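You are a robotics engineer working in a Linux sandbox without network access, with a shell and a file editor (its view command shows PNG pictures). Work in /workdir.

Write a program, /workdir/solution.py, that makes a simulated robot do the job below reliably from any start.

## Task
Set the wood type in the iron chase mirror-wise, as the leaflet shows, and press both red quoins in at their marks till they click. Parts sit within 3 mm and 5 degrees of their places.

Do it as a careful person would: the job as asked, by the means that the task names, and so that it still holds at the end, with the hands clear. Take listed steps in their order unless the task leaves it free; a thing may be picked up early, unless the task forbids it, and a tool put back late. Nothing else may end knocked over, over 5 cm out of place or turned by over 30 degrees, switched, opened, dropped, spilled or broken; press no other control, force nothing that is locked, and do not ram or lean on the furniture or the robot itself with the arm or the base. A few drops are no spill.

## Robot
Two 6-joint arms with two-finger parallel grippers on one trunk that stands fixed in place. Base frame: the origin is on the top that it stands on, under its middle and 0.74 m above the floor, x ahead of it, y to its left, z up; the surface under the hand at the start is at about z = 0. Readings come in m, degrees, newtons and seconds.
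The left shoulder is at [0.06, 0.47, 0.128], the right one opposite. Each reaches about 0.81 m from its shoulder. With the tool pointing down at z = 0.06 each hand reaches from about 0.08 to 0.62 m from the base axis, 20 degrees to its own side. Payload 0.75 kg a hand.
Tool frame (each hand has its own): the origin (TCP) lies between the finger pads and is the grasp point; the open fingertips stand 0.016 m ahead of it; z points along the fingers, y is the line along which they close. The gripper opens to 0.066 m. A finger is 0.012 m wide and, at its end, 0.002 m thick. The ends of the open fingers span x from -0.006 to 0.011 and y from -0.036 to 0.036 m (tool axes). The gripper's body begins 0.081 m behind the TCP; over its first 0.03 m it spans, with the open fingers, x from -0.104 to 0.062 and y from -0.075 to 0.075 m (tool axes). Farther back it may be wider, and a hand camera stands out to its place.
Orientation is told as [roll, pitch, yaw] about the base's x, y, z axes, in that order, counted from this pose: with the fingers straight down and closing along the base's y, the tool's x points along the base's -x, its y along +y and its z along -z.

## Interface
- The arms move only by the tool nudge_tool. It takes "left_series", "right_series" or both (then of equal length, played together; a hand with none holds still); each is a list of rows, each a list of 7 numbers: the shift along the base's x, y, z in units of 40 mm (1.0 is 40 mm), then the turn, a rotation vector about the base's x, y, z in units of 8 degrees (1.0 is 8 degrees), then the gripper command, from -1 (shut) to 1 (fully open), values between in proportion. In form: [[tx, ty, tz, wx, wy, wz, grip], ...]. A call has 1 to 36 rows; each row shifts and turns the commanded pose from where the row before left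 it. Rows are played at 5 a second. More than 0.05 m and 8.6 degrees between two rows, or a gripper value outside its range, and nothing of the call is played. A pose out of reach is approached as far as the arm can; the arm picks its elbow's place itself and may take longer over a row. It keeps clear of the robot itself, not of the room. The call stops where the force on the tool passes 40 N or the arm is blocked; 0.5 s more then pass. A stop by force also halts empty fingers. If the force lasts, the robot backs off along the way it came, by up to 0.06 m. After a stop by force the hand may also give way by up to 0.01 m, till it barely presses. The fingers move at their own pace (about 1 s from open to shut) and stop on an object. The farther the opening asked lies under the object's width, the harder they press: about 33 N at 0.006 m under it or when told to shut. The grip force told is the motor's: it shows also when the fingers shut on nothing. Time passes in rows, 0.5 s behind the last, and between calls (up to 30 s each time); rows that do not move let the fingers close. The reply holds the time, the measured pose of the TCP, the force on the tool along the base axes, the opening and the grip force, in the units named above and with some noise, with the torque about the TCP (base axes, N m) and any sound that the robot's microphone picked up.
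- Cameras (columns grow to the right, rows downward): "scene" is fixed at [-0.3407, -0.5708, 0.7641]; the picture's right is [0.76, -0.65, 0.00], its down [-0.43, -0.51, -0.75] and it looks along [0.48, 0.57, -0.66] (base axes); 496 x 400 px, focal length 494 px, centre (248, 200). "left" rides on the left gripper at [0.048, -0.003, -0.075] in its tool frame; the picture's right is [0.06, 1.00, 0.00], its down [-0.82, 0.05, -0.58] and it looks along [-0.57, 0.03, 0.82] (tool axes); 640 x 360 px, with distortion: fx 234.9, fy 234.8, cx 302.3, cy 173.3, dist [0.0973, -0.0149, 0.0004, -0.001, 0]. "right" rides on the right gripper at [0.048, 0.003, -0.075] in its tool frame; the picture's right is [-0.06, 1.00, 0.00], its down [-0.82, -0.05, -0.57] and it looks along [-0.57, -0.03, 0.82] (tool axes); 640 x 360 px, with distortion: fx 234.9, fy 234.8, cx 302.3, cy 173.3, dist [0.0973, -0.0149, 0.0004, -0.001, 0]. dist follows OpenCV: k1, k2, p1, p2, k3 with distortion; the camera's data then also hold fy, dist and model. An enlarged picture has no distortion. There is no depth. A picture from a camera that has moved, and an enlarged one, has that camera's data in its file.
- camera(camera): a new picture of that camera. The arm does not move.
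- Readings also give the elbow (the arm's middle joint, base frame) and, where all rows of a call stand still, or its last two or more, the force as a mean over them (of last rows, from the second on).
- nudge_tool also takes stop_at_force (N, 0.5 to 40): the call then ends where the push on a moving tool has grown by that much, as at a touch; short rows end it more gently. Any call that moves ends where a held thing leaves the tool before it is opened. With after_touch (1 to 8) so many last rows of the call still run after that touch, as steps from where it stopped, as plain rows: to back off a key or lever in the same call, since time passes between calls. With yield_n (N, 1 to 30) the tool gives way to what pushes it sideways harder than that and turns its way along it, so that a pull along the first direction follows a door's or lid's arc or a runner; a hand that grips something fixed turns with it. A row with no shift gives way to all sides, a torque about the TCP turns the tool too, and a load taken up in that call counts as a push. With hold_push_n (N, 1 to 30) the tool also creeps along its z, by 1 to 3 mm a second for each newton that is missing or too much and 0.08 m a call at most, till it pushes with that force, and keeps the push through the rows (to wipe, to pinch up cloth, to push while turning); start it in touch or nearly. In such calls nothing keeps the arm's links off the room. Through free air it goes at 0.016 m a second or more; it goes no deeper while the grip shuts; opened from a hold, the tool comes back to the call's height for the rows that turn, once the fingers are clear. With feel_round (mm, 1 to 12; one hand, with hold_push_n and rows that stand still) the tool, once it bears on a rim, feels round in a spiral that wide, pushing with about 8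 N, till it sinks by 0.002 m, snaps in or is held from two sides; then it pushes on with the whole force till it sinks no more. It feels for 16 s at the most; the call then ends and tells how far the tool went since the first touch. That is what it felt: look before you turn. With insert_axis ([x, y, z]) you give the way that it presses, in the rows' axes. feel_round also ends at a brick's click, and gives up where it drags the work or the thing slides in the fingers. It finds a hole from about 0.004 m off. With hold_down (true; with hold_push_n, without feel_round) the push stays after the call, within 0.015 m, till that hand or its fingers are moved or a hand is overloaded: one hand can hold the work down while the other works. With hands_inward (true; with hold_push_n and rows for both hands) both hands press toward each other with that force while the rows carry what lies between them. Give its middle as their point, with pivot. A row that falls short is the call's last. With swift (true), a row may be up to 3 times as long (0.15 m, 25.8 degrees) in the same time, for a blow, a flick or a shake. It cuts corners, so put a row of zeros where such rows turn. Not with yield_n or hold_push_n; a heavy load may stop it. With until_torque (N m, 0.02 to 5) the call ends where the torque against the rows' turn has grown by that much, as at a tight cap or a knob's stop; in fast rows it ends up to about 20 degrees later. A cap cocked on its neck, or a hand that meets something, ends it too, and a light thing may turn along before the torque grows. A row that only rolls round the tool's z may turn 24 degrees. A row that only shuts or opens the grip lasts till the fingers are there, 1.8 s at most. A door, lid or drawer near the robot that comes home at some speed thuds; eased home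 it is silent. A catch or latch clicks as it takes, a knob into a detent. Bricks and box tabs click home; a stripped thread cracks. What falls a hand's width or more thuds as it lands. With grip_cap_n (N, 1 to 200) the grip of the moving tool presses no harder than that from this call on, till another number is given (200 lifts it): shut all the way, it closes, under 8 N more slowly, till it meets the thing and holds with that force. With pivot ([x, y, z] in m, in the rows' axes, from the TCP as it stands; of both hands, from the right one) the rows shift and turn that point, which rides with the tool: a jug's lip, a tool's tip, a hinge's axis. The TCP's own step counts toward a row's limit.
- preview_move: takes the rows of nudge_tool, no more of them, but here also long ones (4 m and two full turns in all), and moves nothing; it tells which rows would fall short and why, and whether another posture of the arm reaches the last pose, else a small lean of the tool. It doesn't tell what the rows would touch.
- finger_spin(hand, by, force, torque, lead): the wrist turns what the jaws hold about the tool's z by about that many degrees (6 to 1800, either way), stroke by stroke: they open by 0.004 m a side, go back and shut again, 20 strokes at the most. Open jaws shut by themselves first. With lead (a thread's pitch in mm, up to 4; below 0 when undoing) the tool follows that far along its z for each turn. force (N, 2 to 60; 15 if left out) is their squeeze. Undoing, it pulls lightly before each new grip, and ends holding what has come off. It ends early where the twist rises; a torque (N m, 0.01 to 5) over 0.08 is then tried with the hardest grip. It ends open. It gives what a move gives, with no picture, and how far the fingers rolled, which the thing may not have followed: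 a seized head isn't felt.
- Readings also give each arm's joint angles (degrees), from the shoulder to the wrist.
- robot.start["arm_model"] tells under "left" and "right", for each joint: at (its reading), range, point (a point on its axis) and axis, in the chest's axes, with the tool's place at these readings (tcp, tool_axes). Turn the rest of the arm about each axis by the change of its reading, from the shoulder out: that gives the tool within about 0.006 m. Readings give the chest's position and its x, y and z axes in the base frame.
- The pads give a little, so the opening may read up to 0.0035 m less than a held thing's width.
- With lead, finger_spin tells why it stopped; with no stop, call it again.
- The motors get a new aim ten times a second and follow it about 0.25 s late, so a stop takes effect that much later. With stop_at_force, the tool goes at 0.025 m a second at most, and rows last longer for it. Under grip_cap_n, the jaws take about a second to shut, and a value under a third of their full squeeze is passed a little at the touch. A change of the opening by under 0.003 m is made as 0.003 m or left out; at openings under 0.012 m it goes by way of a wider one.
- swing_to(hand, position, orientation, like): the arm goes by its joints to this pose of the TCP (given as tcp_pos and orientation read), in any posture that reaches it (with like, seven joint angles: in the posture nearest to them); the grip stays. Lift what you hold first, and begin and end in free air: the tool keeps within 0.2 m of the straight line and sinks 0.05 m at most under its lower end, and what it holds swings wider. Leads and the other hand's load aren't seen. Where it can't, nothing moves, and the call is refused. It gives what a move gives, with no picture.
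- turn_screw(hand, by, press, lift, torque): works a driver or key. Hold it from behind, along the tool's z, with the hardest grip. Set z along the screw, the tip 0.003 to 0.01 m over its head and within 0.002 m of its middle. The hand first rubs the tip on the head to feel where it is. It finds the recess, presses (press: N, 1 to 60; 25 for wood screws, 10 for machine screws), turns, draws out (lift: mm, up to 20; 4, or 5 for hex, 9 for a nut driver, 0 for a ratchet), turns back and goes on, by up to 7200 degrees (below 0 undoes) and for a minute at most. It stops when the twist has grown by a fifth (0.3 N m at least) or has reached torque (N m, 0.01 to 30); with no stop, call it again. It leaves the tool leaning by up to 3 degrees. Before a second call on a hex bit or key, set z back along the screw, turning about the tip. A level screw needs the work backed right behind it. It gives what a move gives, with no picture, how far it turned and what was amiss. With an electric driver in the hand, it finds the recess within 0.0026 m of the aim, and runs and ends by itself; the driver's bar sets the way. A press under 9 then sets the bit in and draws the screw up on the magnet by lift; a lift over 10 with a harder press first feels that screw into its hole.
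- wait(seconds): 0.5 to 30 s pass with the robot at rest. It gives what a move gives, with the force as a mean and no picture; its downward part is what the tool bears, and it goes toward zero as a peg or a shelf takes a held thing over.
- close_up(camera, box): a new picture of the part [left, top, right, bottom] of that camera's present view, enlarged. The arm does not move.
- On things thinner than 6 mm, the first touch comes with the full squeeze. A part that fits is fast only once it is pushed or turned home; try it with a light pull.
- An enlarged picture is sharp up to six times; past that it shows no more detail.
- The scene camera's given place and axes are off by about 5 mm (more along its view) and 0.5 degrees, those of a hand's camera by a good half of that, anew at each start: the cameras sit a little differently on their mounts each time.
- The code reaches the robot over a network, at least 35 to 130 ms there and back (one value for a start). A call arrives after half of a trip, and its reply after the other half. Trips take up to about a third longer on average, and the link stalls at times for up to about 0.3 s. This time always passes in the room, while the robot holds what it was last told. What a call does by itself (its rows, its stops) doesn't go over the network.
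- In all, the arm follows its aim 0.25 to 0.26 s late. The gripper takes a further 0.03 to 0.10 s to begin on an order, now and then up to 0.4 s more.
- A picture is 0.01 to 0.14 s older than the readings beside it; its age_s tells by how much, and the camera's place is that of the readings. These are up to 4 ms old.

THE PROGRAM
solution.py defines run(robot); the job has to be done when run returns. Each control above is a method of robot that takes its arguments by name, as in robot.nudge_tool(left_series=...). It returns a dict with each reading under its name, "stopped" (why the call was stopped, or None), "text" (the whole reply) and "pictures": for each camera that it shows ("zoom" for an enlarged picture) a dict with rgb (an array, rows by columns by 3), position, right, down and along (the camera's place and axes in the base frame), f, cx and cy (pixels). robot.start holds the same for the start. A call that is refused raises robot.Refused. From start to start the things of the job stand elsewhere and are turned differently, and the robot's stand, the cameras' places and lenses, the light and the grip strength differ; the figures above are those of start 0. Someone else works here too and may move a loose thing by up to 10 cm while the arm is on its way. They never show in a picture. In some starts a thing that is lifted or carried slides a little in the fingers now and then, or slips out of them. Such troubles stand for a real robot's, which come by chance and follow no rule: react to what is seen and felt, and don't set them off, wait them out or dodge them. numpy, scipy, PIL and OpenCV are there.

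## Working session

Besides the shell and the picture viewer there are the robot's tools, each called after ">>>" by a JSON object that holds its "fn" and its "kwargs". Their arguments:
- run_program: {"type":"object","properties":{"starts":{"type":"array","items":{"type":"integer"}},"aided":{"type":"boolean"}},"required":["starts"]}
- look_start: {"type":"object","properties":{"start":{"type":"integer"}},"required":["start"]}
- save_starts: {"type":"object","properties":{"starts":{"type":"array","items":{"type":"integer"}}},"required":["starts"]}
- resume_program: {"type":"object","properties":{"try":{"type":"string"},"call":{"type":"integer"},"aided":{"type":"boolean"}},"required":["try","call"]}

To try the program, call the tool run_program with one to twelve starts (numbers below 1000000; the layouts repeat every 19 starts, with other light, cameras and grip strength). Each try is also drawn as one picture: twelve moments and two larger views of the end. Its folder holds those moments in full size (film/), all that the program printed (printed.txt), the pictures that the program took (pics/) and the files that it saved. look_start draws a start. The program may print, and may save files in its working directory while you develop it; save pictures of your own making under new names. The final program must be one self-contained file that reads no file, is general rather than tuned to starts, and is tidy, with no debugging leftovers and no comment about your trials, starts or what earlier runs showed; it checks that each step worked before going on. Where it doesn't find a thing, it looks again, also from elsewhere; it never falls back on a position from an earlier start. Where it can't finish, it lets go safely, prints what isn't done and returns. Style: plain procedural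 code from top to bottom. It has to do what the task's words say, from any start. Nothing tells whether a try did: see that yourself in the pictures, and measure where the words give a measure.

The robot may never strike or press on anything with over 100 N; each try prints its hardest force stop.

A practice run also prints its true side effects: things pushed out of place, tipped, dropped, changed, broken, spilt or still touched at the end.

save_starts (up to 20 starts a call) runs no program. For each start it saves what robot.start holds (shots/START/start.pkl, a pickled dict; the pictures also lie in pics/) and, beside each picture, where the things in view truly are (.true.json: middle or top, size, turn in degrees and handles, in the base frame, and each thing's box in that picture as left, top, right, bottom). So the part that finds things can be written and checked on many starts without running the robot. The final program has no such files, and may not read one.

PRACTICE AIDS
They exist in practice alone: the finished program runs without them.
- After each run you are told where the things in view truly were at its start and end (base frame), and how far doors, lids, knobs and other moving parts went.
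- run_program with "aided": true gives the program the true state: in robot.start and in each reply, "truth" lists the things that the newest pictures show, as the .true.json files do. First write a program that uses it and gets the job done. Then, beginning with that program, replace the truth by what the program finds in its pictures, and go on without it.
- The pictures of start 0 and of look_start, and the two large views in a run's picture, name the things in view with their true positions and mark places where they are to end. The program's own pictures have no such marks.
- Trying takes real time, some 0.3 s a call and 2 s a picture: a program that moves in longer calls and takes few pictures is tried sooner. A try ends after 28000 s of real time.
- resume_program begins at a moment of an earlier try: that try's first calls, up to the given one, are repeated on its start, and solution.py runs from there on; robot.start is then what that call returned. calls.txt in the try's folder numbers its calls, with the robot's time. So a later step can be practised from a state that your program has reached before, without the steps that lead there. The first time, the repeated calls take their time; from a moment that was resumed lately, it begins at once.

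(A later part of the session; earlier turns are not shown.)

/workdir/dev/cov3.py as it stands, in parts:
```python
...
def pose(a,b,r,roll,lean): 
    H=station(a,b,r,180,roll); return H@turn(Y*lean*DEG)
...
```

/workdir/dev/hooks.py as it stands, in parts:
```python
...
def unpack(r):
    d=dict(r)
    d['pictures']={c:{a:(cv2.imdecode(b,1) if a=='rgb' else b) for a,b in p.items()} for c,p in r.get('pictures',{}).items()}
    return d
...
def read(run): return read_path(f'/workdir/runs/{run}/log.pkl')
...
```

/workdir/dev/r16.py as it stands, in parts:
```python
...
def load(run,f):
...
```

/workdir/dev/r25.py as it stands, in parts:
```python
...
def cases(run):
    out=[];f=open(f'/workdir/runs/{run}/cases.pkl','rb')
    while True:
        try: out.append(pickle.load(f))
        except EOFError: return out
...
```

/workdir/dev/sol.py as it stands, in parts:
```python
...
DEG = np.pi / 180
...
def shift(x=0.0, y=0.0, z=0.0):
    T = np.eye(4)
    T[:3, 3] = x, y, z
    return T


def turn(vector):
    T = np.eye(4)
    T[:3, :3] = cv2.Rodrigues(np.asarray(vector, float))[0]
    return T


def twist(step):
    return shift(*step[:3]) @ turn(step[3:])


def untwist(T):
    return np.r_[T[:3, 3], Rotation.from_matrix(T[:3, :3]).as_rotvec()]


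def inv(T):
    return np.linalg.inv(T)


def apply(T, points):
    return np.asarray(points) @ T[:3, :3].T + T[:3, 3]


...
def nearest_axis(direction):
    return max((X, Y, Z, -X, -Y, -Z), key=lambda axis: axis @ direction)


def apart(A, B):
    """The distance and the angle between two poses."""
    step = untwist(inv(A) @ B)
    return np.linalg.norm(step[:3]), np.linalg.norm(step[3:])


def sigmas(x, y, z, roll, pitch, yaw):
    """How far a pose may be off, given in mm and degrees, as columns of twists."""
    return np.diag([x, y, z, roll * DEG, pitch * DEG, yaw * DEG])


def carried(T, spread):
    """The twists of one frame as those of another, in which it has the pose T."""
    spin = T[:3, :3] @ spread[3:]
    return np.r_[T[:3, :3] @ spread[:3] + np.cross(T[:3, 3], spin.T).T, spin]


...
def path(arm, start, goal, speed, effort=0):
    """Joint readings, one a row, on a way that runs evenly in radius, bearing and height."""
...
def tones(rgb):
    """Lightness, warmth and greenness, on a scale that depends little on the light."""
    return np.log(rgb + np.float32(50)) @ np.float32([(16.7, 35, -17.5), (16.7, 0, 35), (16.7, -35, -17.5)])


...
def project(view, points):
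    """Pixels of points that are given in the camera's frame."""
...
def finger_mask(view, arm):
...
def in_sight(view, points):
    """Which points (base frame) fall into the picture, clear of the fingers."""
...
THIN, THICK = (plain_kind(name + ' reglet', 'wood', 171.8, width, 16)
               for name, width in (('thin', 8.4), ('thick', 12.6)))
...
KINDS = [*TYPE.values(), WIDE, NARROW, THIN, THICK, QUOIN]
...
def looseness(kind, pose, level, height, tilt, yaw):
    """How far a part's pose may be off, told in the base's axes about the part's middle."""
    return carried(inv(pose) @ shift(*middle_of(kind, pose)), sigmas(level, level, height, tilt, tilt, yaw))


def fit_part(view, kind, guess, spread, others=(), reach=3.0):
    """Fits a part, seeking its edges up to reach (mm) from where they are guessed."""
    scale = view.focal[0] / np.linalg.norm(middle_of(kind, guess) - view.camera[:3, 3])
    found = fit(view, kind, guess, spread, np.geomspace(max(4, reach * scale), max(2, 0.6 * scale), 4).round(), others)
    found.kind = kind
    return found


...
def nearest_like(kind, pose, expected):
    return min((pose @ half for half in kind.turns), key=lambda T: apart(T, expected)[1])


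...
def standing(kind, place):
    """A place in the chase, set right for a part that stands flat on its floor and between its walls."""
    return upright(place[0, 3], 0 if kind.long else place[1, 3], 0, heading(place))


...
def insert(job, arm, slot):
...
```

```bash
cd /workdir; cat > dev/r27.py <<'EOF'
import sys;sys.path.insert(0,'/workdir/dev')
import pickle,numpy as np,sol as S
from sol import *
kinds={k.name:k for k in KINDS};rows=[];miss=0
for run,c,ch,v in pickle.load(open('/workdir/dev/reg.pkl','rb')):
    v.tones=tones(v.rgb);kind=kinds[c['kind']];chase=ch['pose'];place=standing(kind,inv(chase)@c['pose'])
    im=np.log(v.rgb+8.0);warm=im[...,0]-im[...,2]
    def tone(x,y,img):
        global miss
        p=apply(chase,[(place[0,3]+x+dx,y+dy,16) for dx in(-2,0,2) for dy in (-1,0,1)]);ok=in_sight(v,p);miss+=not ok.all()
        u,vv=project(v,apply(inv(v.camera),p[ok])).round().astype(int).T
        return np.median(img[vv,u],0)-np.median(img)
    for side in (1,-1):
        a,b,ta,tb=(tone(0,side*y,img) for img in (warm,v.tones[...,1]) for y in (89.5,65))
        rows.append((a/b,ta/tb,a,b,ta,tb,run,c['n'],kind.name[:5],side))
print(miss)
for k in (0,1):
    for r in sorted(rows,key=lambda r:-r[k])[:5]: print('%.2f %.2f | %.2f %.2f | %.1f %.1f'%r[:6],*r[6:])
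print(min(r[3] for r in rows),min(r[5] for r in rows))
EOF
python3 dev/r27.py
```

```text
0
0.96 0.96 | 0.68 0.72 | 19.3 20.1 049_start6010 305 thin  1
0.16 0.10 | 0.10 0.59 | 1.6 16.9 047_start5018 292 thin  1
0.16 0.08 | 0.07 0.47 | 0.9 11.7 049_start6001 611 thick 1
0.16 0.09 | 0.11 0.70 | 1.7 19.6 030_start2004 324 thin  -1
0.15 0.06 | 0.11 0.78 | 1.3 21.4 031_start3010 308 thin  1
0.96 0.96 | 0.68 0.72 | 19.3 20.1 049_start6010 305 thin  1
0.16 0.10 | 0.10 0.59 | 1.6 16.9 047_start5018 292 thin  1
0.16 0.09 | 0.11 0.70 | 1.7 19.6 030_start2004 324 thin  -1
0.14 0.08 | 0.09 0.61 | 1.2 14.6 030_start2004 667 thick -1
0.12 0.08 | 0.06 0.53 | 1.2 15.0 047_start5016 301 thin  1
0.27021330495072915 8.298384
```

```bash
cd /workdir; cat > dev/r28.py <<'EOF'
"""Collects reglet picks with the grip that the seating showed."""
import sys;sys.path.insert(0,'/workdir/dev')
import hooks,numpy as np,cv2,glob,pickle,re
import sol as S
from sol import twist,inv,DEG
from r25 import cases
from types import SimpleNamespace as R
def T6(s): return twist(np.array(s.split()[:6],float)*(1,1,1,DEG,DEG,DEG))
def view(L,c):
    pic=list(hooks.unpack(L[c['n']][2])['pictures'].values())[0]
    shrink=min(1.0,480/pic['f']);rgb=cv2.resize(pic['rgb'],None,fx=shrink,fy=shrink,interpolation=cv2.INTER_AREA)
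    v=R(rgb=rgb,dist=pic.get('dist',(0,0,0,0)),focal=np.array([pic['f'],pic.get('fy',pic['f'])])*shrink,centre=np.array([pic['cx'],pic['cy']])*shrink-0.5,camera=c['camera'],hand=c['hand'])
    v.covered=S.finger_mask(v,R(mount=c['mount'],width=c['width']));v.others=c['others'];v.pose=c['pose'];return v
res=[]
for pre in sys.argv[1:]:
  for d in sorted(glob.glob('/workdir/runs/%s*'%pre)):
    run=d.split('/')[-1];C={(c['what'],c['n']):c for c in cases(run)};L=hooks.read(run);cur=None
    for l in open(d+'/dbg.txt'):
        w=l.split()
        if len(w)<3 or not w[0][1:-1].isdigit(): continue
        n=int(w[0][1:-1])
        if w[2]=='reglet' and 'cost' in l: cur=R(run=run,kind=w[1]+' reglet',guess=T6(' '.join(w[3:])),views=[],moved=None,D=None)
        elif cur is None: continue
        elif w[1] in('identify','second','grip'):
            if 'reglet' not in l: cur=None;continue
            cur.views.append(view(L,C[w[1],n]))
            if w[1]=='grip' and cur.moved is None: cur.moved=T6(l.split('moved')[1])
        elif w[1]=='down': cur.D=T6(' '.join(w[2:]))
        elif w[1]=='place':
            if cur.D is not None and len(cur.views)==4:
                i,s,g1,g2=cur.views;cur.H=s.pose@inv(g1.pose)@g1.hand@cur.moved;cur.G2=inv(g2.pose)@g2.hand;res.append(cur)
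            cur=None
pickle.dump(res,open('/workdir/dev/reg2.pkl','wb'));print(len(res))
EOF
python3 dev/r28.py 030 031 037 047 049; cat > dev/r29.py <<'EOF'
import sys;sys.path.insert(0,'/workdir/dev')
import pickle,numpy as np
from sol import *
kinds={k.name:k for k in KINDS};res=pickle.load(open('/workdir/dev/reg2.pkl','rb'))
for c in res:
    for v in c.views: v.tones=tones(v.rgb)
def trial(h1,t1,h2,t2,gx,gz,gp):
    out={'thin reglet':[],'thick reglet':[]}
    for c in res:
        kind=kinds[c.kind];i,s,g1,g2=c.views;P=nearest_like(kind,c.guess,s.pose)
        if apart(P,i.pose)[0]>9 and apart(nearest_like(kind,i.pose,P),P)[0]>9: continue
        P=fit_part(i,kind,P,looseness(kind,P,3,h1,t1,3),i.others,4).pose
        P=fit_part(s,kind,P,looseness(kind,P,1,h2,t2,0.5),s.others,2.5).pose
        G=inv(P)@c.H;sq=nearest_axis(G[:3,1]);G[:3,:3]=turn(np.cross(G[:3,1],sq))[:3,:3]@G[:3,:3];G[1,3]=0
        for v in (g1,g2):
            f=fit_part(v,kind,v.hand@inv(G),carried(G,sigmas(gx,0.4,gz,0.6,gp,0.6)),reach=2.5);G=inv(f.pose)@v.hand
        D=c.D@shift(-10,0,3) @ turn(Y*3.4*DEG) if False else c.D
        e=untwist(D@c.G2@inv(G));true=np.array([-0.5,0])
        if '6010' in c.run and kind is THIN: true=np.array([-16,5.5])
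        out[c.kind].append((*(e[[0,2]]-true),f.share,c.run))
    print((h1,t1,h2,t2,gx,gz,gp))
    for k,o in out.items():
        a=np.array([r[:3] for r in o]);w=np.argsort(-abs(a[:,0]))[:4]
        print('   ',k[:5],len(a),'x %.1f±%.1f z %.1f±%.1f sh %.2f'%(a[:,0].mean(),a[:,0].std(),a[:,1].mean(),a[:,1].std(),a[:,2].mean()),[(o[j][3][-4:],*a[j,:2].round(1).tolist()) for j in w])
for p in eval(sys.argv[1]): trial(*p)
EOF
python3 dev/r29.py "[(2.5,.6,1,.3,1.5,.15,1.5),(.8,.3,.4,.15,1.5,.15,1.5),(.3,.15,.2,.1,1.5,.15,1.5),(.3,.15,.2,.1,.5,.15,1.5),(.3,.15,.2,.1,.5,.05,.5),(.8,.3,.4,.15,.5,.05,.5),(2.5,.6,1,.3,.5,.05,.5)]"
```

```text
118
(2.5, 0.6, 1, 0.3, 1.5, 0.15, 1.5)
    thin  59 x -0.2±2.2 z -0.3±1.2 sh 0.77 [('6010', 7.1, -2.1), ('3008', 5.8, -2.2), ('2007', 4.2, -0.8), ('2001', -4.0, 1.1)]
    thick 59 x -0.2±1.3 z 0.4±0.8 sh 0.80 [('1043', -2.9, 0.7), ('2010', -2.8, 3.0), ('2005', -2.7, 1.4), ('4035', -2.6, 1.4)]
(0.8, 0.3, 0.4, 0.15, 1.5, 0.15, 1.5)
    thin  59 x -0.6±1.7 z 0.2±0.8 sh 0.79 [('2007', -5.8, -0.3), ('2001', -4.3, 1.2), ('3005', -3.9, -0.1), ('3001', 3.7, 2.5)]
    thick 59 x -0.1±1.5 z 0.6±0.8 sh 0.80 [('3002', 3.5, 2.2), ('1043', -3.5, 0.6), ('1043', -2.9, 0.1), ('2010', -2.7, 2.7)]
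(0.3, 0.15, 0.2, 0.1, 1.5, 0.15, 1.5)
    thin  59 x -1.3±2.2 z 0.6±0.8 sh 0.80 [('2007', -10.4, 0.9), ('4040', -6.8, -0.0), ('2001', -5.2, 1.6), ('3005', -4.3, 0.5)]
    thick 59 x 0.4±2.0 z 0.8±0.9 sh 0.80 [('2011', 6.2, 2.2), ('4085', 4.7, 1.6), ('5013', 4.4, 2.4), ('1043', -4.1, 0.4)]
(0.3, 0.15, 0.2, 0.1, 0.5, 0.15, 1.5)
    thin  59 x -0.7±1.6 z 0.7±0.9 sh 0.79 [('2007', -7.8, 1.8), ('4040', -4.2, 0.8), ('3002', -2.9, 2.3), ('4025', -2.7, -0.4)]
    thick 59 x 0.7±1.6 z 0.8±1.0 sh 0.79 [('2006', 4.4, 0.8), ('4085', 4.2, 1.6), ('3002', 3.9, 1.9), ('3009', 3.2, 1.4)]
(0.3, 0.15, 0.2, 0.1, 0.5, 0.05, 0.5)
    thin  59 x -0.7±1.5 z 0.7±0.9 sh 0.79 [('2007', -7.2, 2.9), ('4040', -4.3, 1.2), ('4025', -2.8, -0.5), ('3001', 2.7, 3.4)]
    thick 59 x 0.8±1.6 z 0.8±1.1 sh 0.78 [('4085', 4.6, 1.9), ('2006', 4.4, 0.9), ('3002', 3.9, 1.7), ('2011', 3.6, 3.0)]
(0.8, 0.3, 0.4, 0.15, 0.5, 0.05, 0.5)
    thin  59 x -0.2±1.0 z 0.2±0.8 sh 0.78 [('2007', -4.1, 0.4), ('3002', -2.4, 1.6), ('6004', -1.8, 1.7), ('4061', -1.6, 0.6)]
    thick 59 x 0.4±1.3 z 0.6±0.8 sh 0.79 [('3002', 4.2, 2.1), ('6007', 3.8, 0.6), ('2006', 3.7, 0.4), ('4066', 3.0, 1.9)]
(2.5, 0.6, 1, 0.3, 0.5, 0.05, 0.5)
    thin  59 x -0.1±1.4 z -0.4±1.3 sh 0.76 [('3008', 4.4, -2.6), ('6010', 3.7, -3.1), ('3002', -2.5, 1.1), ('2007', 2.4, -1.6)]
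    thick 59 x 0.1±1.1 z 0.4±0.9 sh 0.79 [('2006', 3.1, 0.1), ('4040', 2.7, 2.6), ('2004', -2.2, 0.2), ('1043', -2.2, 0.7)]
```

```bash
cd /workdir; ls; ls src dev | head -100; wc -l src/*.py
```

```text
__pycache__
dev
fallback_v1.py
final_v1.py
pics
runs
shots
solution.py
src
src_v1
src_v2
src_v3
src_v4
src_v5
src_v6
src_v7
src_v8
start0
view
dev:
__pycache__
an1.py
an2.py
an3.py
an4.py
b5.pkl
b6.pkl
band.py
band2.py
build.sh
bundle.py
bundle2.py
c1.py
c2.py
c3.py
c4.py
c5.py
c6.py
cases.py
chasefit.py
cov.py
cov2.py
cov3.py
cs.py
d14.py
dbg.py
dn.py
drop.json
e1.py
ends.py
f1.pkl
f1.py
f2.pkl
f2.py
f3.py
f4.py
f5.py
f6.py
f7.py
finger.py
finger2.py
fits5.pkl
g1.pkl
g1.py
g2.pkl
g2.py
g3.pkl
g3.py
g4.py
grid.py
hooks.py
j13.pkl
kinfit.py
l1.py
lf.py
lg.sh
lib0.py
m1.py
masks.pkl
mf.py
mont.py
ok.py
old13.py
p1.py
p2.py
p3.py
pic.py
r1.py
r10.py
r11.py
r12.py
r13.py
r14.py
r15.py
r16.py
r17.py
r18.py
r19.py
r2.py
r20.py
r21.py
r22.py
r23.py
r24.py
r25.py
r26.py
r27.py
r28.py
r29.py
r3.py
r4.py
r5.py
r6.py
r7.py
r8.py
r9.py
rd.py
reg.pkl
reg2.pkl
   82 src/a_head.py
  221 src/b_arm.py
  263 src/c_see.py
  170 src/d_chase.py
  389 src/e_parts.py
  289 src/f_plan.py
  157 src/g_hand.py
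  187 src/h_set.py
  232 src/i_run.py
 1990 total
```

```bash
cd /workdir; cat src/g_hand.py
```

```text
# ---------------------------------------------------------------- handling

def around(kind, pose, margin):
    return apply(pose, kind.corners + margin * np.sign(kind.corners - kind.middle[:3, 3]) * (1, 1, 0.3))


def in_the_way(job, part):
    """The solids that may hide a part."""
    return solids_of(other for other in job.parts if other is not part) + [moved(job.chase, solid)
                                                                          for solid in CHASE.solids]


def nearest_like(kind, pose, expected):
    return min((pose @ half for half in kind.turns), key=lambda T: apart(T, expected)[1])


def lose(job, part):
    """Notes that a part has gone from its place, so that it is sought round there."""
    job.parts = [other for other in job.parts if other is not part]
    job.lost.append(part)
    if part.slot:
        part.slot.part = None


def identify(job, arm, part):
    """Makes sure, from close by, what the part is and how it lies; returns its pose as this arm sees it."""
    find_parts(job, [look(arm)])
    kind, level = part.kind, apply(part.pose, part.kind.corners)[:, 2].min()
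    view, others = look(arm, around(kind, part.pose, 16)), in_the_way(job, part)
    slant = np.arccos(min(abs(part.pose[2, :3]).max(), 1)) / DEG
    found = fit_part(view, kind, part.pose, looseness(kind, part.pose, 3, 2.5, 0.6 + slant / 4, 3), others, 4)
    face_up = part.pose[2, 2] > 0.9
    if not part.sure or found.share < 0.7 or face_up and kind.size[2] == TYPE_HEIGHT:
        fallen = kind if kind is QUOIN or part.sure or not face_up else None
        kinds = [other for other in KINDS if (other.colour, other.long) == (kind.colour, kind.long)
                 and (other is kind or face_up)]
        points = apply(part.pose @ kind.middle, [(x * max(1, kind.size[0] / 40), y, z)
                                                 for x in (-9, 9) for y in (-9, 9) for z in (-9, 9)])
        found = max(match(view, kinds, points, level, fallen, others) + [found], key=merit)
    note('identify', part, found, view)
    if found.share < 0.55 or found.hits < min(1.2 * found.kind.size[:2].sum(), 120):
        lose(job, part)
        raise Trouble('the %s is not where it was' % kind.name)
    seen = nearest_like(found.kind, found.pose, part.pose)
    distance, angle = apart(seen @ found.kind.middle, part.pose @ kind.middle)
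    part.kind, part.pose, part.sure = found.kind, grounded(found.kind, seen, level), True
    job.parts = [other for other in job.parts if other is part or other.slot or not overlap(part, other)]
    if found.kind is not kind or distance > 9 or angle > 8 * DEG:
        raise Trouble('the %s lies otherwise than thought' % found.kind.name)
    return seen


def check_grip(job, arm):
    """Measures how the held part sits between the fingers; tells whether it could be made out."""
    kind, grip = arm.load.part.kind, arm.load.grip
    if arm.width < span(kind, grip) - 4:
        raise Trouble('the %s has slipped out' % kind.name)
    view = look(arm, None if kind.long else around(kind, arm.hand @ inv(grip), 8))
    spread = carried(grip, sigmas(1.5, 0.4, 0.15 if kind.long else 1.5, 0.6, 1.5, 0.6))
    found = fit_part(view, kind, view.hand @ inv(grip), spread, reach=2.5)
    if found.share < 0.72:
        starts = [view.hand @ shift(x, 0, z) @ turn(Y * pitch * DEG) @ inv(grip)
                  for x in (-4, 0, 4) for z in ((0,) if kind.long else (0, -4)) for pitch in range(-24, 25, 8)]
        other = max((fit_part(view, kind, T, 1.5 * spread) for T in starts), key=merit)
        found = other if merit(other) > merit(found) + 15 else found
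    note('grip', arm.load.part, found, view)
    if found.share > 0.45:
        arm.load.grip = inv(found.pose) @ view.hand
    return found.share > 0.45


def take_hold(arm, part, pose, grip):
    """Closes in on a part that is seen in this pose, and shuts the jaws on it."""
    kind = part.kind
    settle(arm, pose @ grip, 1.3, 50)
    grip = inv(pose) @ arm.hand
    set_jaws(arm, 0)
    if abs(arm.width + 1 - span(kind, grip)) > 3:
        raise Trouble('the jaws have missed the %s' % kind.name)
    square = nearest_axis(grip[:3, 1])
    grip[:3, :3] = turn(np.cross(grip[:3, 1], square))[:3, :3] @ grip[:3, :3]
    grip[:3, 3] -= square * (square @ (grip - kind.middle)[:3, 3])
    arm.load = Record(part=part, grip=grip)


def pick_up(job, part, step):
    kind, arm, grip = part.kind, step.arm, step.grip
    arm.opening = OPEN
    hover = shift(z=HOVER) @ part.pose @ grip
    lookout = shift(z=20) @ hover @ shift(x=50)
    afar = kind.long and cost_at(arm, shift(z=-30) @ lookout, OPEN, room_without(job, part)) < 30
    travel(job, arm, lookout if afar else hover)
    count = len(job.parts)
    seen = identify(job, arm, part)
    if len(job.parts) > count and hand_room(seen @ grip, step.opening, room_without(job, part)) < 1:
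        raise Trouble('something has come to lie beside the %s' % kind.name)
    arm.opening = step.opening
    move(arm, shift(z=20) @ seen @ grip, 80)
    view = look(arm, None if kind.long else around(kind, seen, 7))
    found = fit_part(view, kind, seen, looseness(kind, seen, 1, 1, 0.3, 0.5), in_the_way(job, part), 2.5)
    note('second', part, found, view)
    if found.share < 0.45:
        raise Trouble('the %s is no longer below the hand' % kind.name)
    take_hold(arm, part, found.pose, grip)
    line = (arm.hand[:3, 3] - arm.shoulder) * (1, 1, 0)
    move(arm, shift(*line * max(0, OWN_ROOM / np.linalg.norm(line) - 1) + Z * HOVER) @ arm.hand, 60)
    check_grip(job, arm)


def let_go(arm, pose, gap):
    """Stops pressing, opens the jaws by this gap and rises from the part, which is left in this pose."""
    part = arm.load.part
    ease_off(arm, 1.5)
    opening = max(span(part.kind, arm.load.grip) + gap, 12.5)
    part.pose, arm.load = pose, None
    set_jaws(arm, opening)
    move(arm, shift(z=HOVER) @ arm.hand, 40)


def put_down(job, arm, rest):
    part = arm.load.part
    travel(job, arm, shift(z=HOVER) @ rest.release @ arm.load.grip)
    part.pose = arm.hand @ inv(arm.load.grip)
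    find_parts(job, [look(arm)])
    if clearance(apply(rest.pose, part_points(part.kind)), room_without(job, part)).min() < 8:
        raise Trouble('the place for the %s is taken' % part.kind.name)
    check_grip(job, arm)
    hand = rest.release @ arm.load.grip
    move(arm, shift(z=6) @ hand, 60)
    move(arm, shift(z=-1.5) @ hand, 20, (0, 0, -1.5))
    let_go(arm, shift(*(arm.hand - hand)[:2, 3]) @ rest.pose, 12)


def hand_over(job, giver):
    """Passes a reglet that was lifted on its side to the other hand, which takes it by its upright faces."""
    taker = next(arm for arm in job.arms if arm is not giver)
    part, kind = giver.load.part, giver.load.part.kind
    way = meeting(job, giver, taker)
    giver.load.grip = way.held
    travel(job, giver, way.pose @ way.held)
    check_grip(job, giver)
    part.pose = giver.hand @ inv(giver.load.grip)
    taker.opening = PASSING
    go_round(job, taker, part.pose @ way.grip @ shift(z=80))
    move(taker, part.pose @ way.grip @ shift(z=28), 60)
    view = look(taker)
    found = search(view, kind, part.pose, looseness(kind, part.pose, 4, 4, 1, 1))
    note('pass', part, found, view, inv(part.pose) @ found.pose)
    try:
        take_hold(taker, part, found.pose if found.share > 0.45 else part.pose, way.grip)
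        giver.load = None
    finally:
        empty = taker if giver.load else giver
        set_jaws(empty, PASSING)
        move(empty, empty.hand @ shift(z=80), 50)
```

```bash
cd /workdir; cat src/h_set.py src/i_run.py
```

```text
# ---------------------------------------------------------------- work in the chase

def see_chase(job, view):
    """The chase's pose as this view shows it, which takes up what error is left in the arm's readings."""
    if view.arm.load:
        view.arm.load.part.pose = view.hand @ inv(view.arm.load.grip)
    spread = carried(inv(job.chase) @ view.hand, sigmas(2.5, 2.5, 2.5, 0.6, 0.6, 0.6))
    found = fit(view, CHASE, job.chase, spread, (12, 6, 3, 2), solids_of(job.parts))
    note('chase', None, found, view)
    return found.pose if found.share > 0.4 else job.chase


def standing(kind, place):
    """A place in the chase, set right for a part that stands flat on its floor and between its walls."""
    return upright(place[0, 3], 0 if kind.long else place[1, 3], 0, heading(place))


def measure(job, view, chase, part, guesses):
    """Finds a part standing on the chase's floor near one of these places; tells whether it is there."""
    kind = part.kind
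    others = [moved(chase @ inv(job.chase), solid) for solid in in_the_way(job, part)]
    found = max((fit_part(view, kind, chase @ guess, looseness(kind, guess, 1.5, 0.4, 0.4, 1.5), others, 2)
                 for guess in guesses), key=merit)
    place = inv(chase) @ found.pose
    note('place', part, found, view, place)
    if found.share < 0.55 or place[2, 3] > 2.5 or tilt_of(place) > 3 * DEG:
        return False
    part.pose = job.chase @ standing(kind, place)
    return True


def place_of(job, part):
    return inv(job.chase) @ part.pose


def shortfall(job, slot):
    """How far the slot's part has yet to go toward the far wall."""
    return (slot.home - place_of(job, slot.part))[0, 3]


def measure_close(job, arm, part):
    """Measures a part in the chase from right above it."""
    place = place_of(job, part)
    chase = see_chase(job, look(arm))
    view = look(arm, None if part.kind.long else around(part.kind, chase @ place, 10))
    return (measure(job, view, chase, part, [shift(x) @ place for x in (0, -3, 3)])
            or measure(job, view, chase, part, [shift(x, y) @ place @ turn(Z * yaw * DEG * 42 / part.kind.size.max())
                                                for x in (-8, -4, 0, 4) for y in (-6, -2, 2) for yaw in (-10, 0, 10)]))


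def inspect(job, slots):
    """Measures where the parts of these slots lie, from above and if need be from close by."""
    if not slots:
        return
    x = np.mean([slot.home[0, 3] for slot in slots])
    room = room_without(job, None)
    hands = [job.chase @ shift(x, 0, 125) @ turn(X * lean * DEG) @ turn(Z * np.pi) for lean in (0, 12, -12)]
    _, arm, hand = min(((cost_at(arm, shift(z=-HOVER) @ hand, OPEN, room) + 0.1 * k, arm, hand)
                        for arm in job.arms for k, hand in enumerate(hands)), key=lambda way: way[0])
    arm.opening = OPEN
    travel(job, arm, hand)
    view = look(arm, apply(job.chase, [(x - 65, -112, WALL), (x - 65, 112, WALL), (x + 65, 0, WALL)]))
    chase = see_chase(job, view)
    for slot in slots:
        part = slot.part
        guesses = [shift(x) @ place_of(job, part) for x in np.arange(shortfall(job, slot), -slot.short - 9, -3)]
        if not measure(job, view, chase, part, guesses):
            _, arm, grip, _ = endings_for(job, part.kind, place_of(job, part))[0]
            arm.opening = OPEN
            travel(job, arm, shift(z=HOVER) @ part.pose @ grip)
            if not measure_close(job, arm, part):
                lose(job, part)


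def way_in(job, slot):
    """The pose in which a slot's part is set down, and how far to the right of it it first comes down."""
    def corners(slots):
        return np.concatenate([apply(place_of(job, other.part), other.kind.corners) for other in slots if other.part])

    start, gap = grounded(slot.kind, shift(x=-slot.short) @ slot.home @ turn(X * slot.rock)), slot.gap
    if slot.kind is THIN:
        start[0, 3] = corners(slot.after)[:, 0].min() - slot.short - THIN.size[1] / 2
    elif slot.after:
        gap += np.clip(apply(start, slot.kind.corners)[:, 1].max() - corners(slot.after)[:, 1].min(), 0, 12)
    return start, gap


def press_part(arm, chase, pose, force):
    """Brings the held part to a pose in the chase and presses; gives the pose that it has got to."""
    move(arm, chase @ pose @ arm.load.grip, 20, chase[:3, :3] @ force)
    return inv(chase) @ arm.hand @ inv(arm.load.grip)


def set_down(job, arm, slot):
    """Brings the held part down on the chase's floor, against what lies to its left.

    A quoin stays back till its foot is past the reglet's top, and comes forward before it meets the wall's.
    """
    start, gap = way_in(job, slot)
    left = apply(start, slot.kind.corners)[:, 1].max()
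    tilted = shift(y=left) @ turn(-X * slot.tilt) @ shift(y=-left) @ start
    low, weight = shift(0, -gap, slot.low) @ tilted, 2 * bool(slot.tilt)
    for back in (3, 4.5, 1.5) if slot.kind is QUOIN else (0, 0, 0):
        travel(job, arm, job.chase @ shift(-back, -gap, 35) @ tilted @ arm.load.grip)
        if not check_grip(job, arm):
            raise Trouble('the %s cannot be made out in the hand' % slot.kind.name)
        chase = see_chase(job, look(arm))
        settle(arm, chase @ shift(-back, -gap, 19 if slot.tilt else 24) @ tilted @ arm.load.grip)
        if slot.tilt:
            for x, z in ((-back, 11), (0, 10)) if slot.kind is QUOIN else ((0, 6),):
                press_part(arm, chase, shift(x, 0, z) @ low, (0, 0, 0))
                trace('near', inv(chase @ tilted) @ arm.hand @ inv(arm.load.grip))
            place = press_part(arm, chase, low, (slot.lean, 0, -weight))
        else:
            settle(arm, chase @ low @ arm.load.grip, 1.2, 40)
            place = inv(chase) @ arm.hand @ inv(arm.load.grip)
        trace('low', inv(tilted) @ place)
        aside = 0.5
        for force in (4.5, 7, 10) if (place - low)[2, 3] < 6 else ():
            for pose in [shift(z=slot.low) @ tilted] * (force < 5) + [start]:
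                down = 3 if pose is start else weight
                place = press_part(arm, chase, shift(y=aside) @ pose, (slot.lean, force, -down))
                aside = np.clip(place[1, 3] - pose[1, 3], -3, 7)
                trace('down' if pose is start else 'left', inv(start) @ place)
            if place[2, 3] < 4.5:
                return chase
        move(arm, arm.hand, 30, (0, 0, 0))
        move(arm, shift(z=30) @ arm.hand, 30)
    raise Trouble('the %s does not go down into its place' % slot.kind.name)


def press_home(arm):
    """Presses the held quoin down, harder and harder, till it clicks."""
    for force in (7, 11, 15, 19, 23, 26, 29, 32):
        before = len(arm.sounds)
        move(arm, arm.hand, 20, -force * Z)
        trace('press %d' % force, inv(job_chase(arm)) @ arm.hand @ inv(arm.load.grip), arm)
        if 'snap' in arm.sounds[before:]:
            return
    raise Trouble('the quoin does not click')


def insert(job, arm, slot):
    part = arm.load.part
    chase = set_down(job, arm, slot)
    place = standing(part.kind, inv(chase) @ arm.hand @ inv(arm.load.grip))
    if part.kind is QUOIN:
        press_home(arm)
        place = nearest_like(QUOIN, slot.home, place)
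    before = len(arm.sounds)
    let_go(arm, job.chase @ place, 4)
    set_jaws(arm, OPEN)
    if 'pop' in arm.sounds[before:]:
        raise Trouble('the quoin has come loose again')
    slot.part, part.slot = part, slot
    if part.kind is not QUOIN and not measure_close(job, arm, part):
        inspect(job, [slot])
    if slot.part is None:
        raise Trouble('the %s is not where it was set down' % part.kind.name)


def push_home(job, slots):
    """Pushes parts toward the far wall with the tips of the shut fingers, leaning so that they lie flat on them."""
    fingers = [turn(-Y * 24 * DEG) @ shift(x=-2) @ turn(Z * yaw) for yaw in (np.pi / 2, -np.pi / 2)]
    outside = stacked(grown([job.leaflet], 15) + grown(TRUNK, 25))
    forme = np.concatenate([apply(place_of(job, part), part_points(part.kind)) for part in job.parts if part.slot])
    lanes = [np.clip(place_of(job, slot.part)[1, 3], 13 - BREADTH, BREADTH - 13) for slot in slots]
    behind = [shift(forme[abs(forme[:, 1] - y) < 10, 0].min() - 5, y) for y in lanes]
    _, arm, tips = min(((sum(cost_at(arm, job.chase @ spot @ tips, 0, outside) for spot in behind), arm, tips)
                        for arm in job.arms for tips in fingers), key=lambda way: way[0])
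    arm.opening = OPEN
    travel(job, arm, job.chase @ shift(z=50) @ behind[len(slots) // 2] @ tips)
    chase = see_chase(job, look(arm))
    set_jaws(arm, 0)
    for slot, spot in zip(slots, behind):
        first, last = (12.5, 8.5) if slot.kind is THICK else (6, 5.5)
        home = shift(slot.home[0, 3] - slot.kind.size[1] / 2, spot[1, 3], last)
        move(arm, chase @ shift(z=30) @ spot @ tips, 60)
        settle(arm, chase @ shift(z=first) @ spot @ tips, 2, 40)
        move(arm, chase @ home @ tips, 20, chase[:3, 0] * 5.5)
        trace('push ' + slot.kind.name, inv(home) @ inv(chase) @ arm.hand @ inv(tips))
        move(arm, shift(*chase[:3, :3] @ (-5, 0, 1)) @ arm.hand, 30, (0, 0, 0))
        trace('back', inv(home) @ inv(chase) @ arm.hand @ inv(tips))
        move(arm, shift(*chase[:3, :3] @ (-6, 0, 22)) @ arm.hand, 50)
    move(arm, shift(z=30) @ arm.hand, 60)


# ---------------------------------------------------------------- the job

def new_slot(kind, home, after, short, low, tilt=0, gap=3.5, lean=0, rock=0):
    """Where a part belongs in the chase, and how it goes in after those of the given slots.

    It comes down this much short of its place and a gap to the right of it, till its left end is this
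    low over the floor. Tilted (degrees), it rests with its right end on the rim while it slides left.
    It leans (N) on what lies beyond it, and is rocked back (degrees) to give the far finger room.
    """
    return Record(kind=kind, home=home, after=after, short=short, low=low, tilt=tilt * DEG, gap=gap, lean=lean,
                  rock=rock * DEG, part=None, tries=0, failed=[])


def new_row(kinds, far, short):
    left, slots = BREADTH, []
    for kind in kinds:
        home = upright(far - TYPE_LENGTH / 2, left - 0.25 - kind.size[0] / 2, 0, -np.pi / 2)
        slots.append(new_slot(kind, home, slots[-1:], short, 14 if len(slots) == len(kinds) - 1 else 2.5))
        left -= kind.size[0] + 0.25
    return slots


def new_stages():
    """The slots in the leaflet's order, in groups that are filled and then pushed home together."""
    first, thin, second, thick, quoins = DEPTH - np.cumsum([0, TYPE_LENGTH, THIN.size[1], TYPE_LENGTH, THICK.size[1]])
    row = new_row(FIRST_ROW, first, 6.5)
    groups = (row + [new_slot(THIN, upright((thin + second) / 2, 0, 0, -np.pi / 2), row, 9, 0, 3.3, 6)],
              new_row(SECOND_ROW, second, 9),
              [new_slot(THICK, upright((thick + quoins) / 2, 0, 0, -np.pi / 2), [], 5, 0, 3.3, 6, 1, 8)],
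              [new_slot(QUOIN, shift((quoins - DEPTH) / 2, y), [], 0, 2, 6.5, 3.5, 1) for y in (MARK, -MARK)])
    return [Record(slots=slots, pushes=3, measured=True) for slots in groups]


def look_round(job, spot):
    """Wide views of the table round this spot."""
    arm = min(job.arms, key=lambda arm: np.linalg.norm((spot - arm.shoulder)[:2]))
    line = spot - arm.shoulder
    bearing, radius = -arm.side * np.arctan2(line[1], line[0]) / DEG, np.hypot(*line[:2])
    views = []
    for roll, aside, short in ((0, 0, 0), (90, 0, 0), (-90, 0, 0), (0, 0, 90), (45, -70, -30), (-45, 70, -30)):
        distance = np.clip(radius - short, 190, 480)
        hand = station(arm, bearing + aside / distance / DEG, distance, 170, roll)
        if cost_at(arm, shift(z=-HOVER) @ hand, OPEN, room_without(job, None)) < 20 and trunk_room(hand, OPEN) > 40:
            arm.opening = OPEN
            travel(job, arm, hand)
            views.append(look(arm))
    return views


def find_again(job, lost):
    """Seeks a part round the place where it was lost; over other things, it may have come to lie on them."""
    spot = middle_of(lost.kind, lost.pose)
    views = look_round(job, spot)
    below = apply(lost.pose, part_points(lost.kind)) * (1, 1, 0) + 5 * Z
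    if views and lost.sure and clearance(below, stacked(in_the_way(job, lost))).min() < 10:
        find_perched(job, views, lost.kind, spot)
    for level in (0, FLOOR):
        find_parts(job, views, lost.kind, level)


def choose(job, slot):
    """A loose part that is of the slot's kind, or else the likeliest to be; looks for more where there is none."""
    kind = slot.kind
    while job.lost:
        find_again(job, job.lost.pop())
    while True:
        loose = [part for part in job.parts if not (part.slot or part.barred) and part.kind.colour == kind.colour]
        fitting = [part for part in loose if part.kind is kind]
        if fitting:
            return min(fitting, key=lambda part: apart(part.pose, job.chase @ slot.home)[0])
        doubtful = [(max(part.rivals.get(kind.name, 0), 1) / part.merit, part) for part in loose
                    if not part.sure and part.kind.long == kind.long and part.pose[2, 2] > 0.9]
        likeness, part = max(doubtful, key=lambda one: one[0], default=(0, None))
        if likeness > 0.3 * len(job.surveys):
            part.kind = kind
            return part
        if not job.surveys:
            raise Trouble('the %s is nowhere to be seen' % kind.name)
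        aside = job.surveys.pop()
        for arm in job.arms:
            arm.opening = OPEN
            travel(job, arm, station(arm, *REST))
            views = survey(arm, aside)
            for level in (0, FLOOR):
                find_parts(job, views, kind, level)


def recover(job):
    """Leaves both hands empty and in free air."""
    for arm in job.arms:
        load = arm.load
        if load and arm.width < span(load.part.kind, load.grip) - 4:
            load.part.pose, arm.load = arm.hand @ inv(load.grip), None
            lose(job, load.part)
        if arm.load is None and 1 < arm.width < 50 and arm.opening == 0:
            set_jaws(arm, arm.width + 6)
        if arm.hand[2, 3] < 55:
            move(arm, shift(z=60 - arm.hand[2, 3]) @ arm.hand, 40)
        if arm.load:
            kind, room = load.part.kind, room_without(job, load.part)
            rests = [way_down(arm, kind, load.grip, pose, room) for pose, _ in
                     free_rests(job, kind, room, 400, load.grip[:3, 2])]
            rest = min(rests, key=lambda rest: rest.cost)
            if rest.cost == np.inf:
                raise Trouble('there is no room to put the %s down' % kind.name)
            put_down(job, arm, rest)


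def stands_ready(job, part, slot):
    """Whether a loose part already stands in the chase as it would after being set down there."""
    place = nearest_like(part.kind, place_of(job, part), slot.home)
    x, y, z = (place - slot.home)[:3, 3]
    return -slot.short - 9 < x < 3 and abs(y) < 10 and abs(z) < 3 and apart(place, slot.home)[1] < 10 * DEG


def fill(job, slot):
    """Brings a part for this slot one step nearer to it."""
    part = choose(job, slot)
    if part.kind is not QUOIN and stands_ready(job, part, slot):
        part.pose = job.chase @ standing(part.kind, nearest_like(part.kind, place_of(job, part), slot.home))
        slot.part, part.slot = part, slot
        inspect(job, [slot])
        return
    endings = endings_for(job, part.kind, way_in(job, slot)[0], slot.tilt, slot.failed)
    step = plan(job, part, endings, slot.failed)
    tell(part, step)
    slot.failed.append(step)
    part.pose = part.pose @ step.half
    pick_up(job, part, step)
    if step.rest:
        put_down(job, step.arm, step.rest)
    elif lies_flat(part.kind, part.pose):
        hand_over(job, step.arm)
    else:
        insert(job, step.arm, slot)
    slot.failed.pop()


def next_step(job):
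    """Does the first thing that is missing; tells whether there was any that is still worth trying."""
    for stage in job.stages:
        for slot in stage.slots:
            if slot.part is None:
                slot.tries += 1
                if slot.tries <= 12:
                    fill(job, slot)
                return slot.tries <= 12
        if not stage.measured:
            inspect(job, stage.slots)
            stage.measured = True
            return True
        short = [slot for slot in stage.slots if slot.kind is not QUOIN and shortfall(job, slot) > 2]
        if short and stage.pushes:
            stage.measured, stage.pushes = False, stage.pushes - 1
            push_home(job, stage.slots[-1:] if stage.slots[-1].kind is THIN else short)
            for slot in short:
                slot.part.pose = shift(*job.chase[:3, 0] * shortfall(job, slot)) @ slot.part.pose
            return True
    return False


def get_bearings(job, aside):
    """Finds the chase, the leaflet and the parts, and how the cameras and the joints err.

    The views are taken this many degrees aside of their usual places.
    """
    for arm in job.arms:
        calibrate_camera(arm)
    job.views, job.sightings = [view for arm in job.arms for view in survey(arm, aside)], []
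    find_chase(job)
    for arm in job.arms:
        arm.elbow_room = SIDE - 30 + arm.side * job.chase[1, 3]
        calibrate_arm(job, arm, aside / 2)
    find_leaflet(job)
    find_parts(job, job.views)


def set_forme(job):
    """Works on while there is something to do; after any trouble it empties its hands and takes stock anew."""
    for _ in range(120):
        try:
            recover(job)
            if not next_step(job):
                return
        except Trouble as trouble:
            job.trouble = trouble


def wind_up(job):
    """Empties the hands, takes a last look at the forme and draws the arms back."""
    for _ in range(3):
        try:
            recover(job)
            for stage in job.stages:
                inspect(job, [slot for slot in stage.slots if slot.part and slot.kind.size[1] == TYPE_LENGTH])
            for arm in job.arms:
                travel(job, arm, station(arm, *REST))
            return
        except Trouble as trouble:
            job.trouble = trouble


def faults(job):
    """What the forme still lacks."""
    result = []
    for slot in (slot for stage in job.stages for slot in stage.slots):
        distance, angle = apart(place_of(job, slot.part), slot.home) if slot.part else (np.inf, 0)
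        if distance > 3 or angle > 5 * DEG:
            result.append('the %s is not in its place' % slot.kind.name)
    locked = job.sounds.count('snap') - job.sounds.count('pop')
    return result + ['%d of the 2 quoins clicked home' % locked] * (locked < 2)


def run(robot):
    sounds = []
    job = Record(arms=[new_arm(robot, 'left', 1, sounds), new_arm(robot, 'right', -1, sounds)], sounds=sounds,
                 parts=[], lost=[], stages=new_stages(), surveys=[2, 6], dice=np.random.default_rng(0), trouble=None)
    for aside in (0, 4, 8):
        try:
            get_bearings(job, aside)
            break
        except Trouble as trouble:
            job.trouble = trouble
    else:
        print('Not done, no part is set: %s.' % job.trouble)
        return
    set_forme(job)
    wind_up(job)
    if faults(job):
        print('Not done: %s. The last trouble: %s.' % ('; '.join(faults(job)), job.trouble))
    else:
        print('The forme is set, and both quoins have clicked home.')
```

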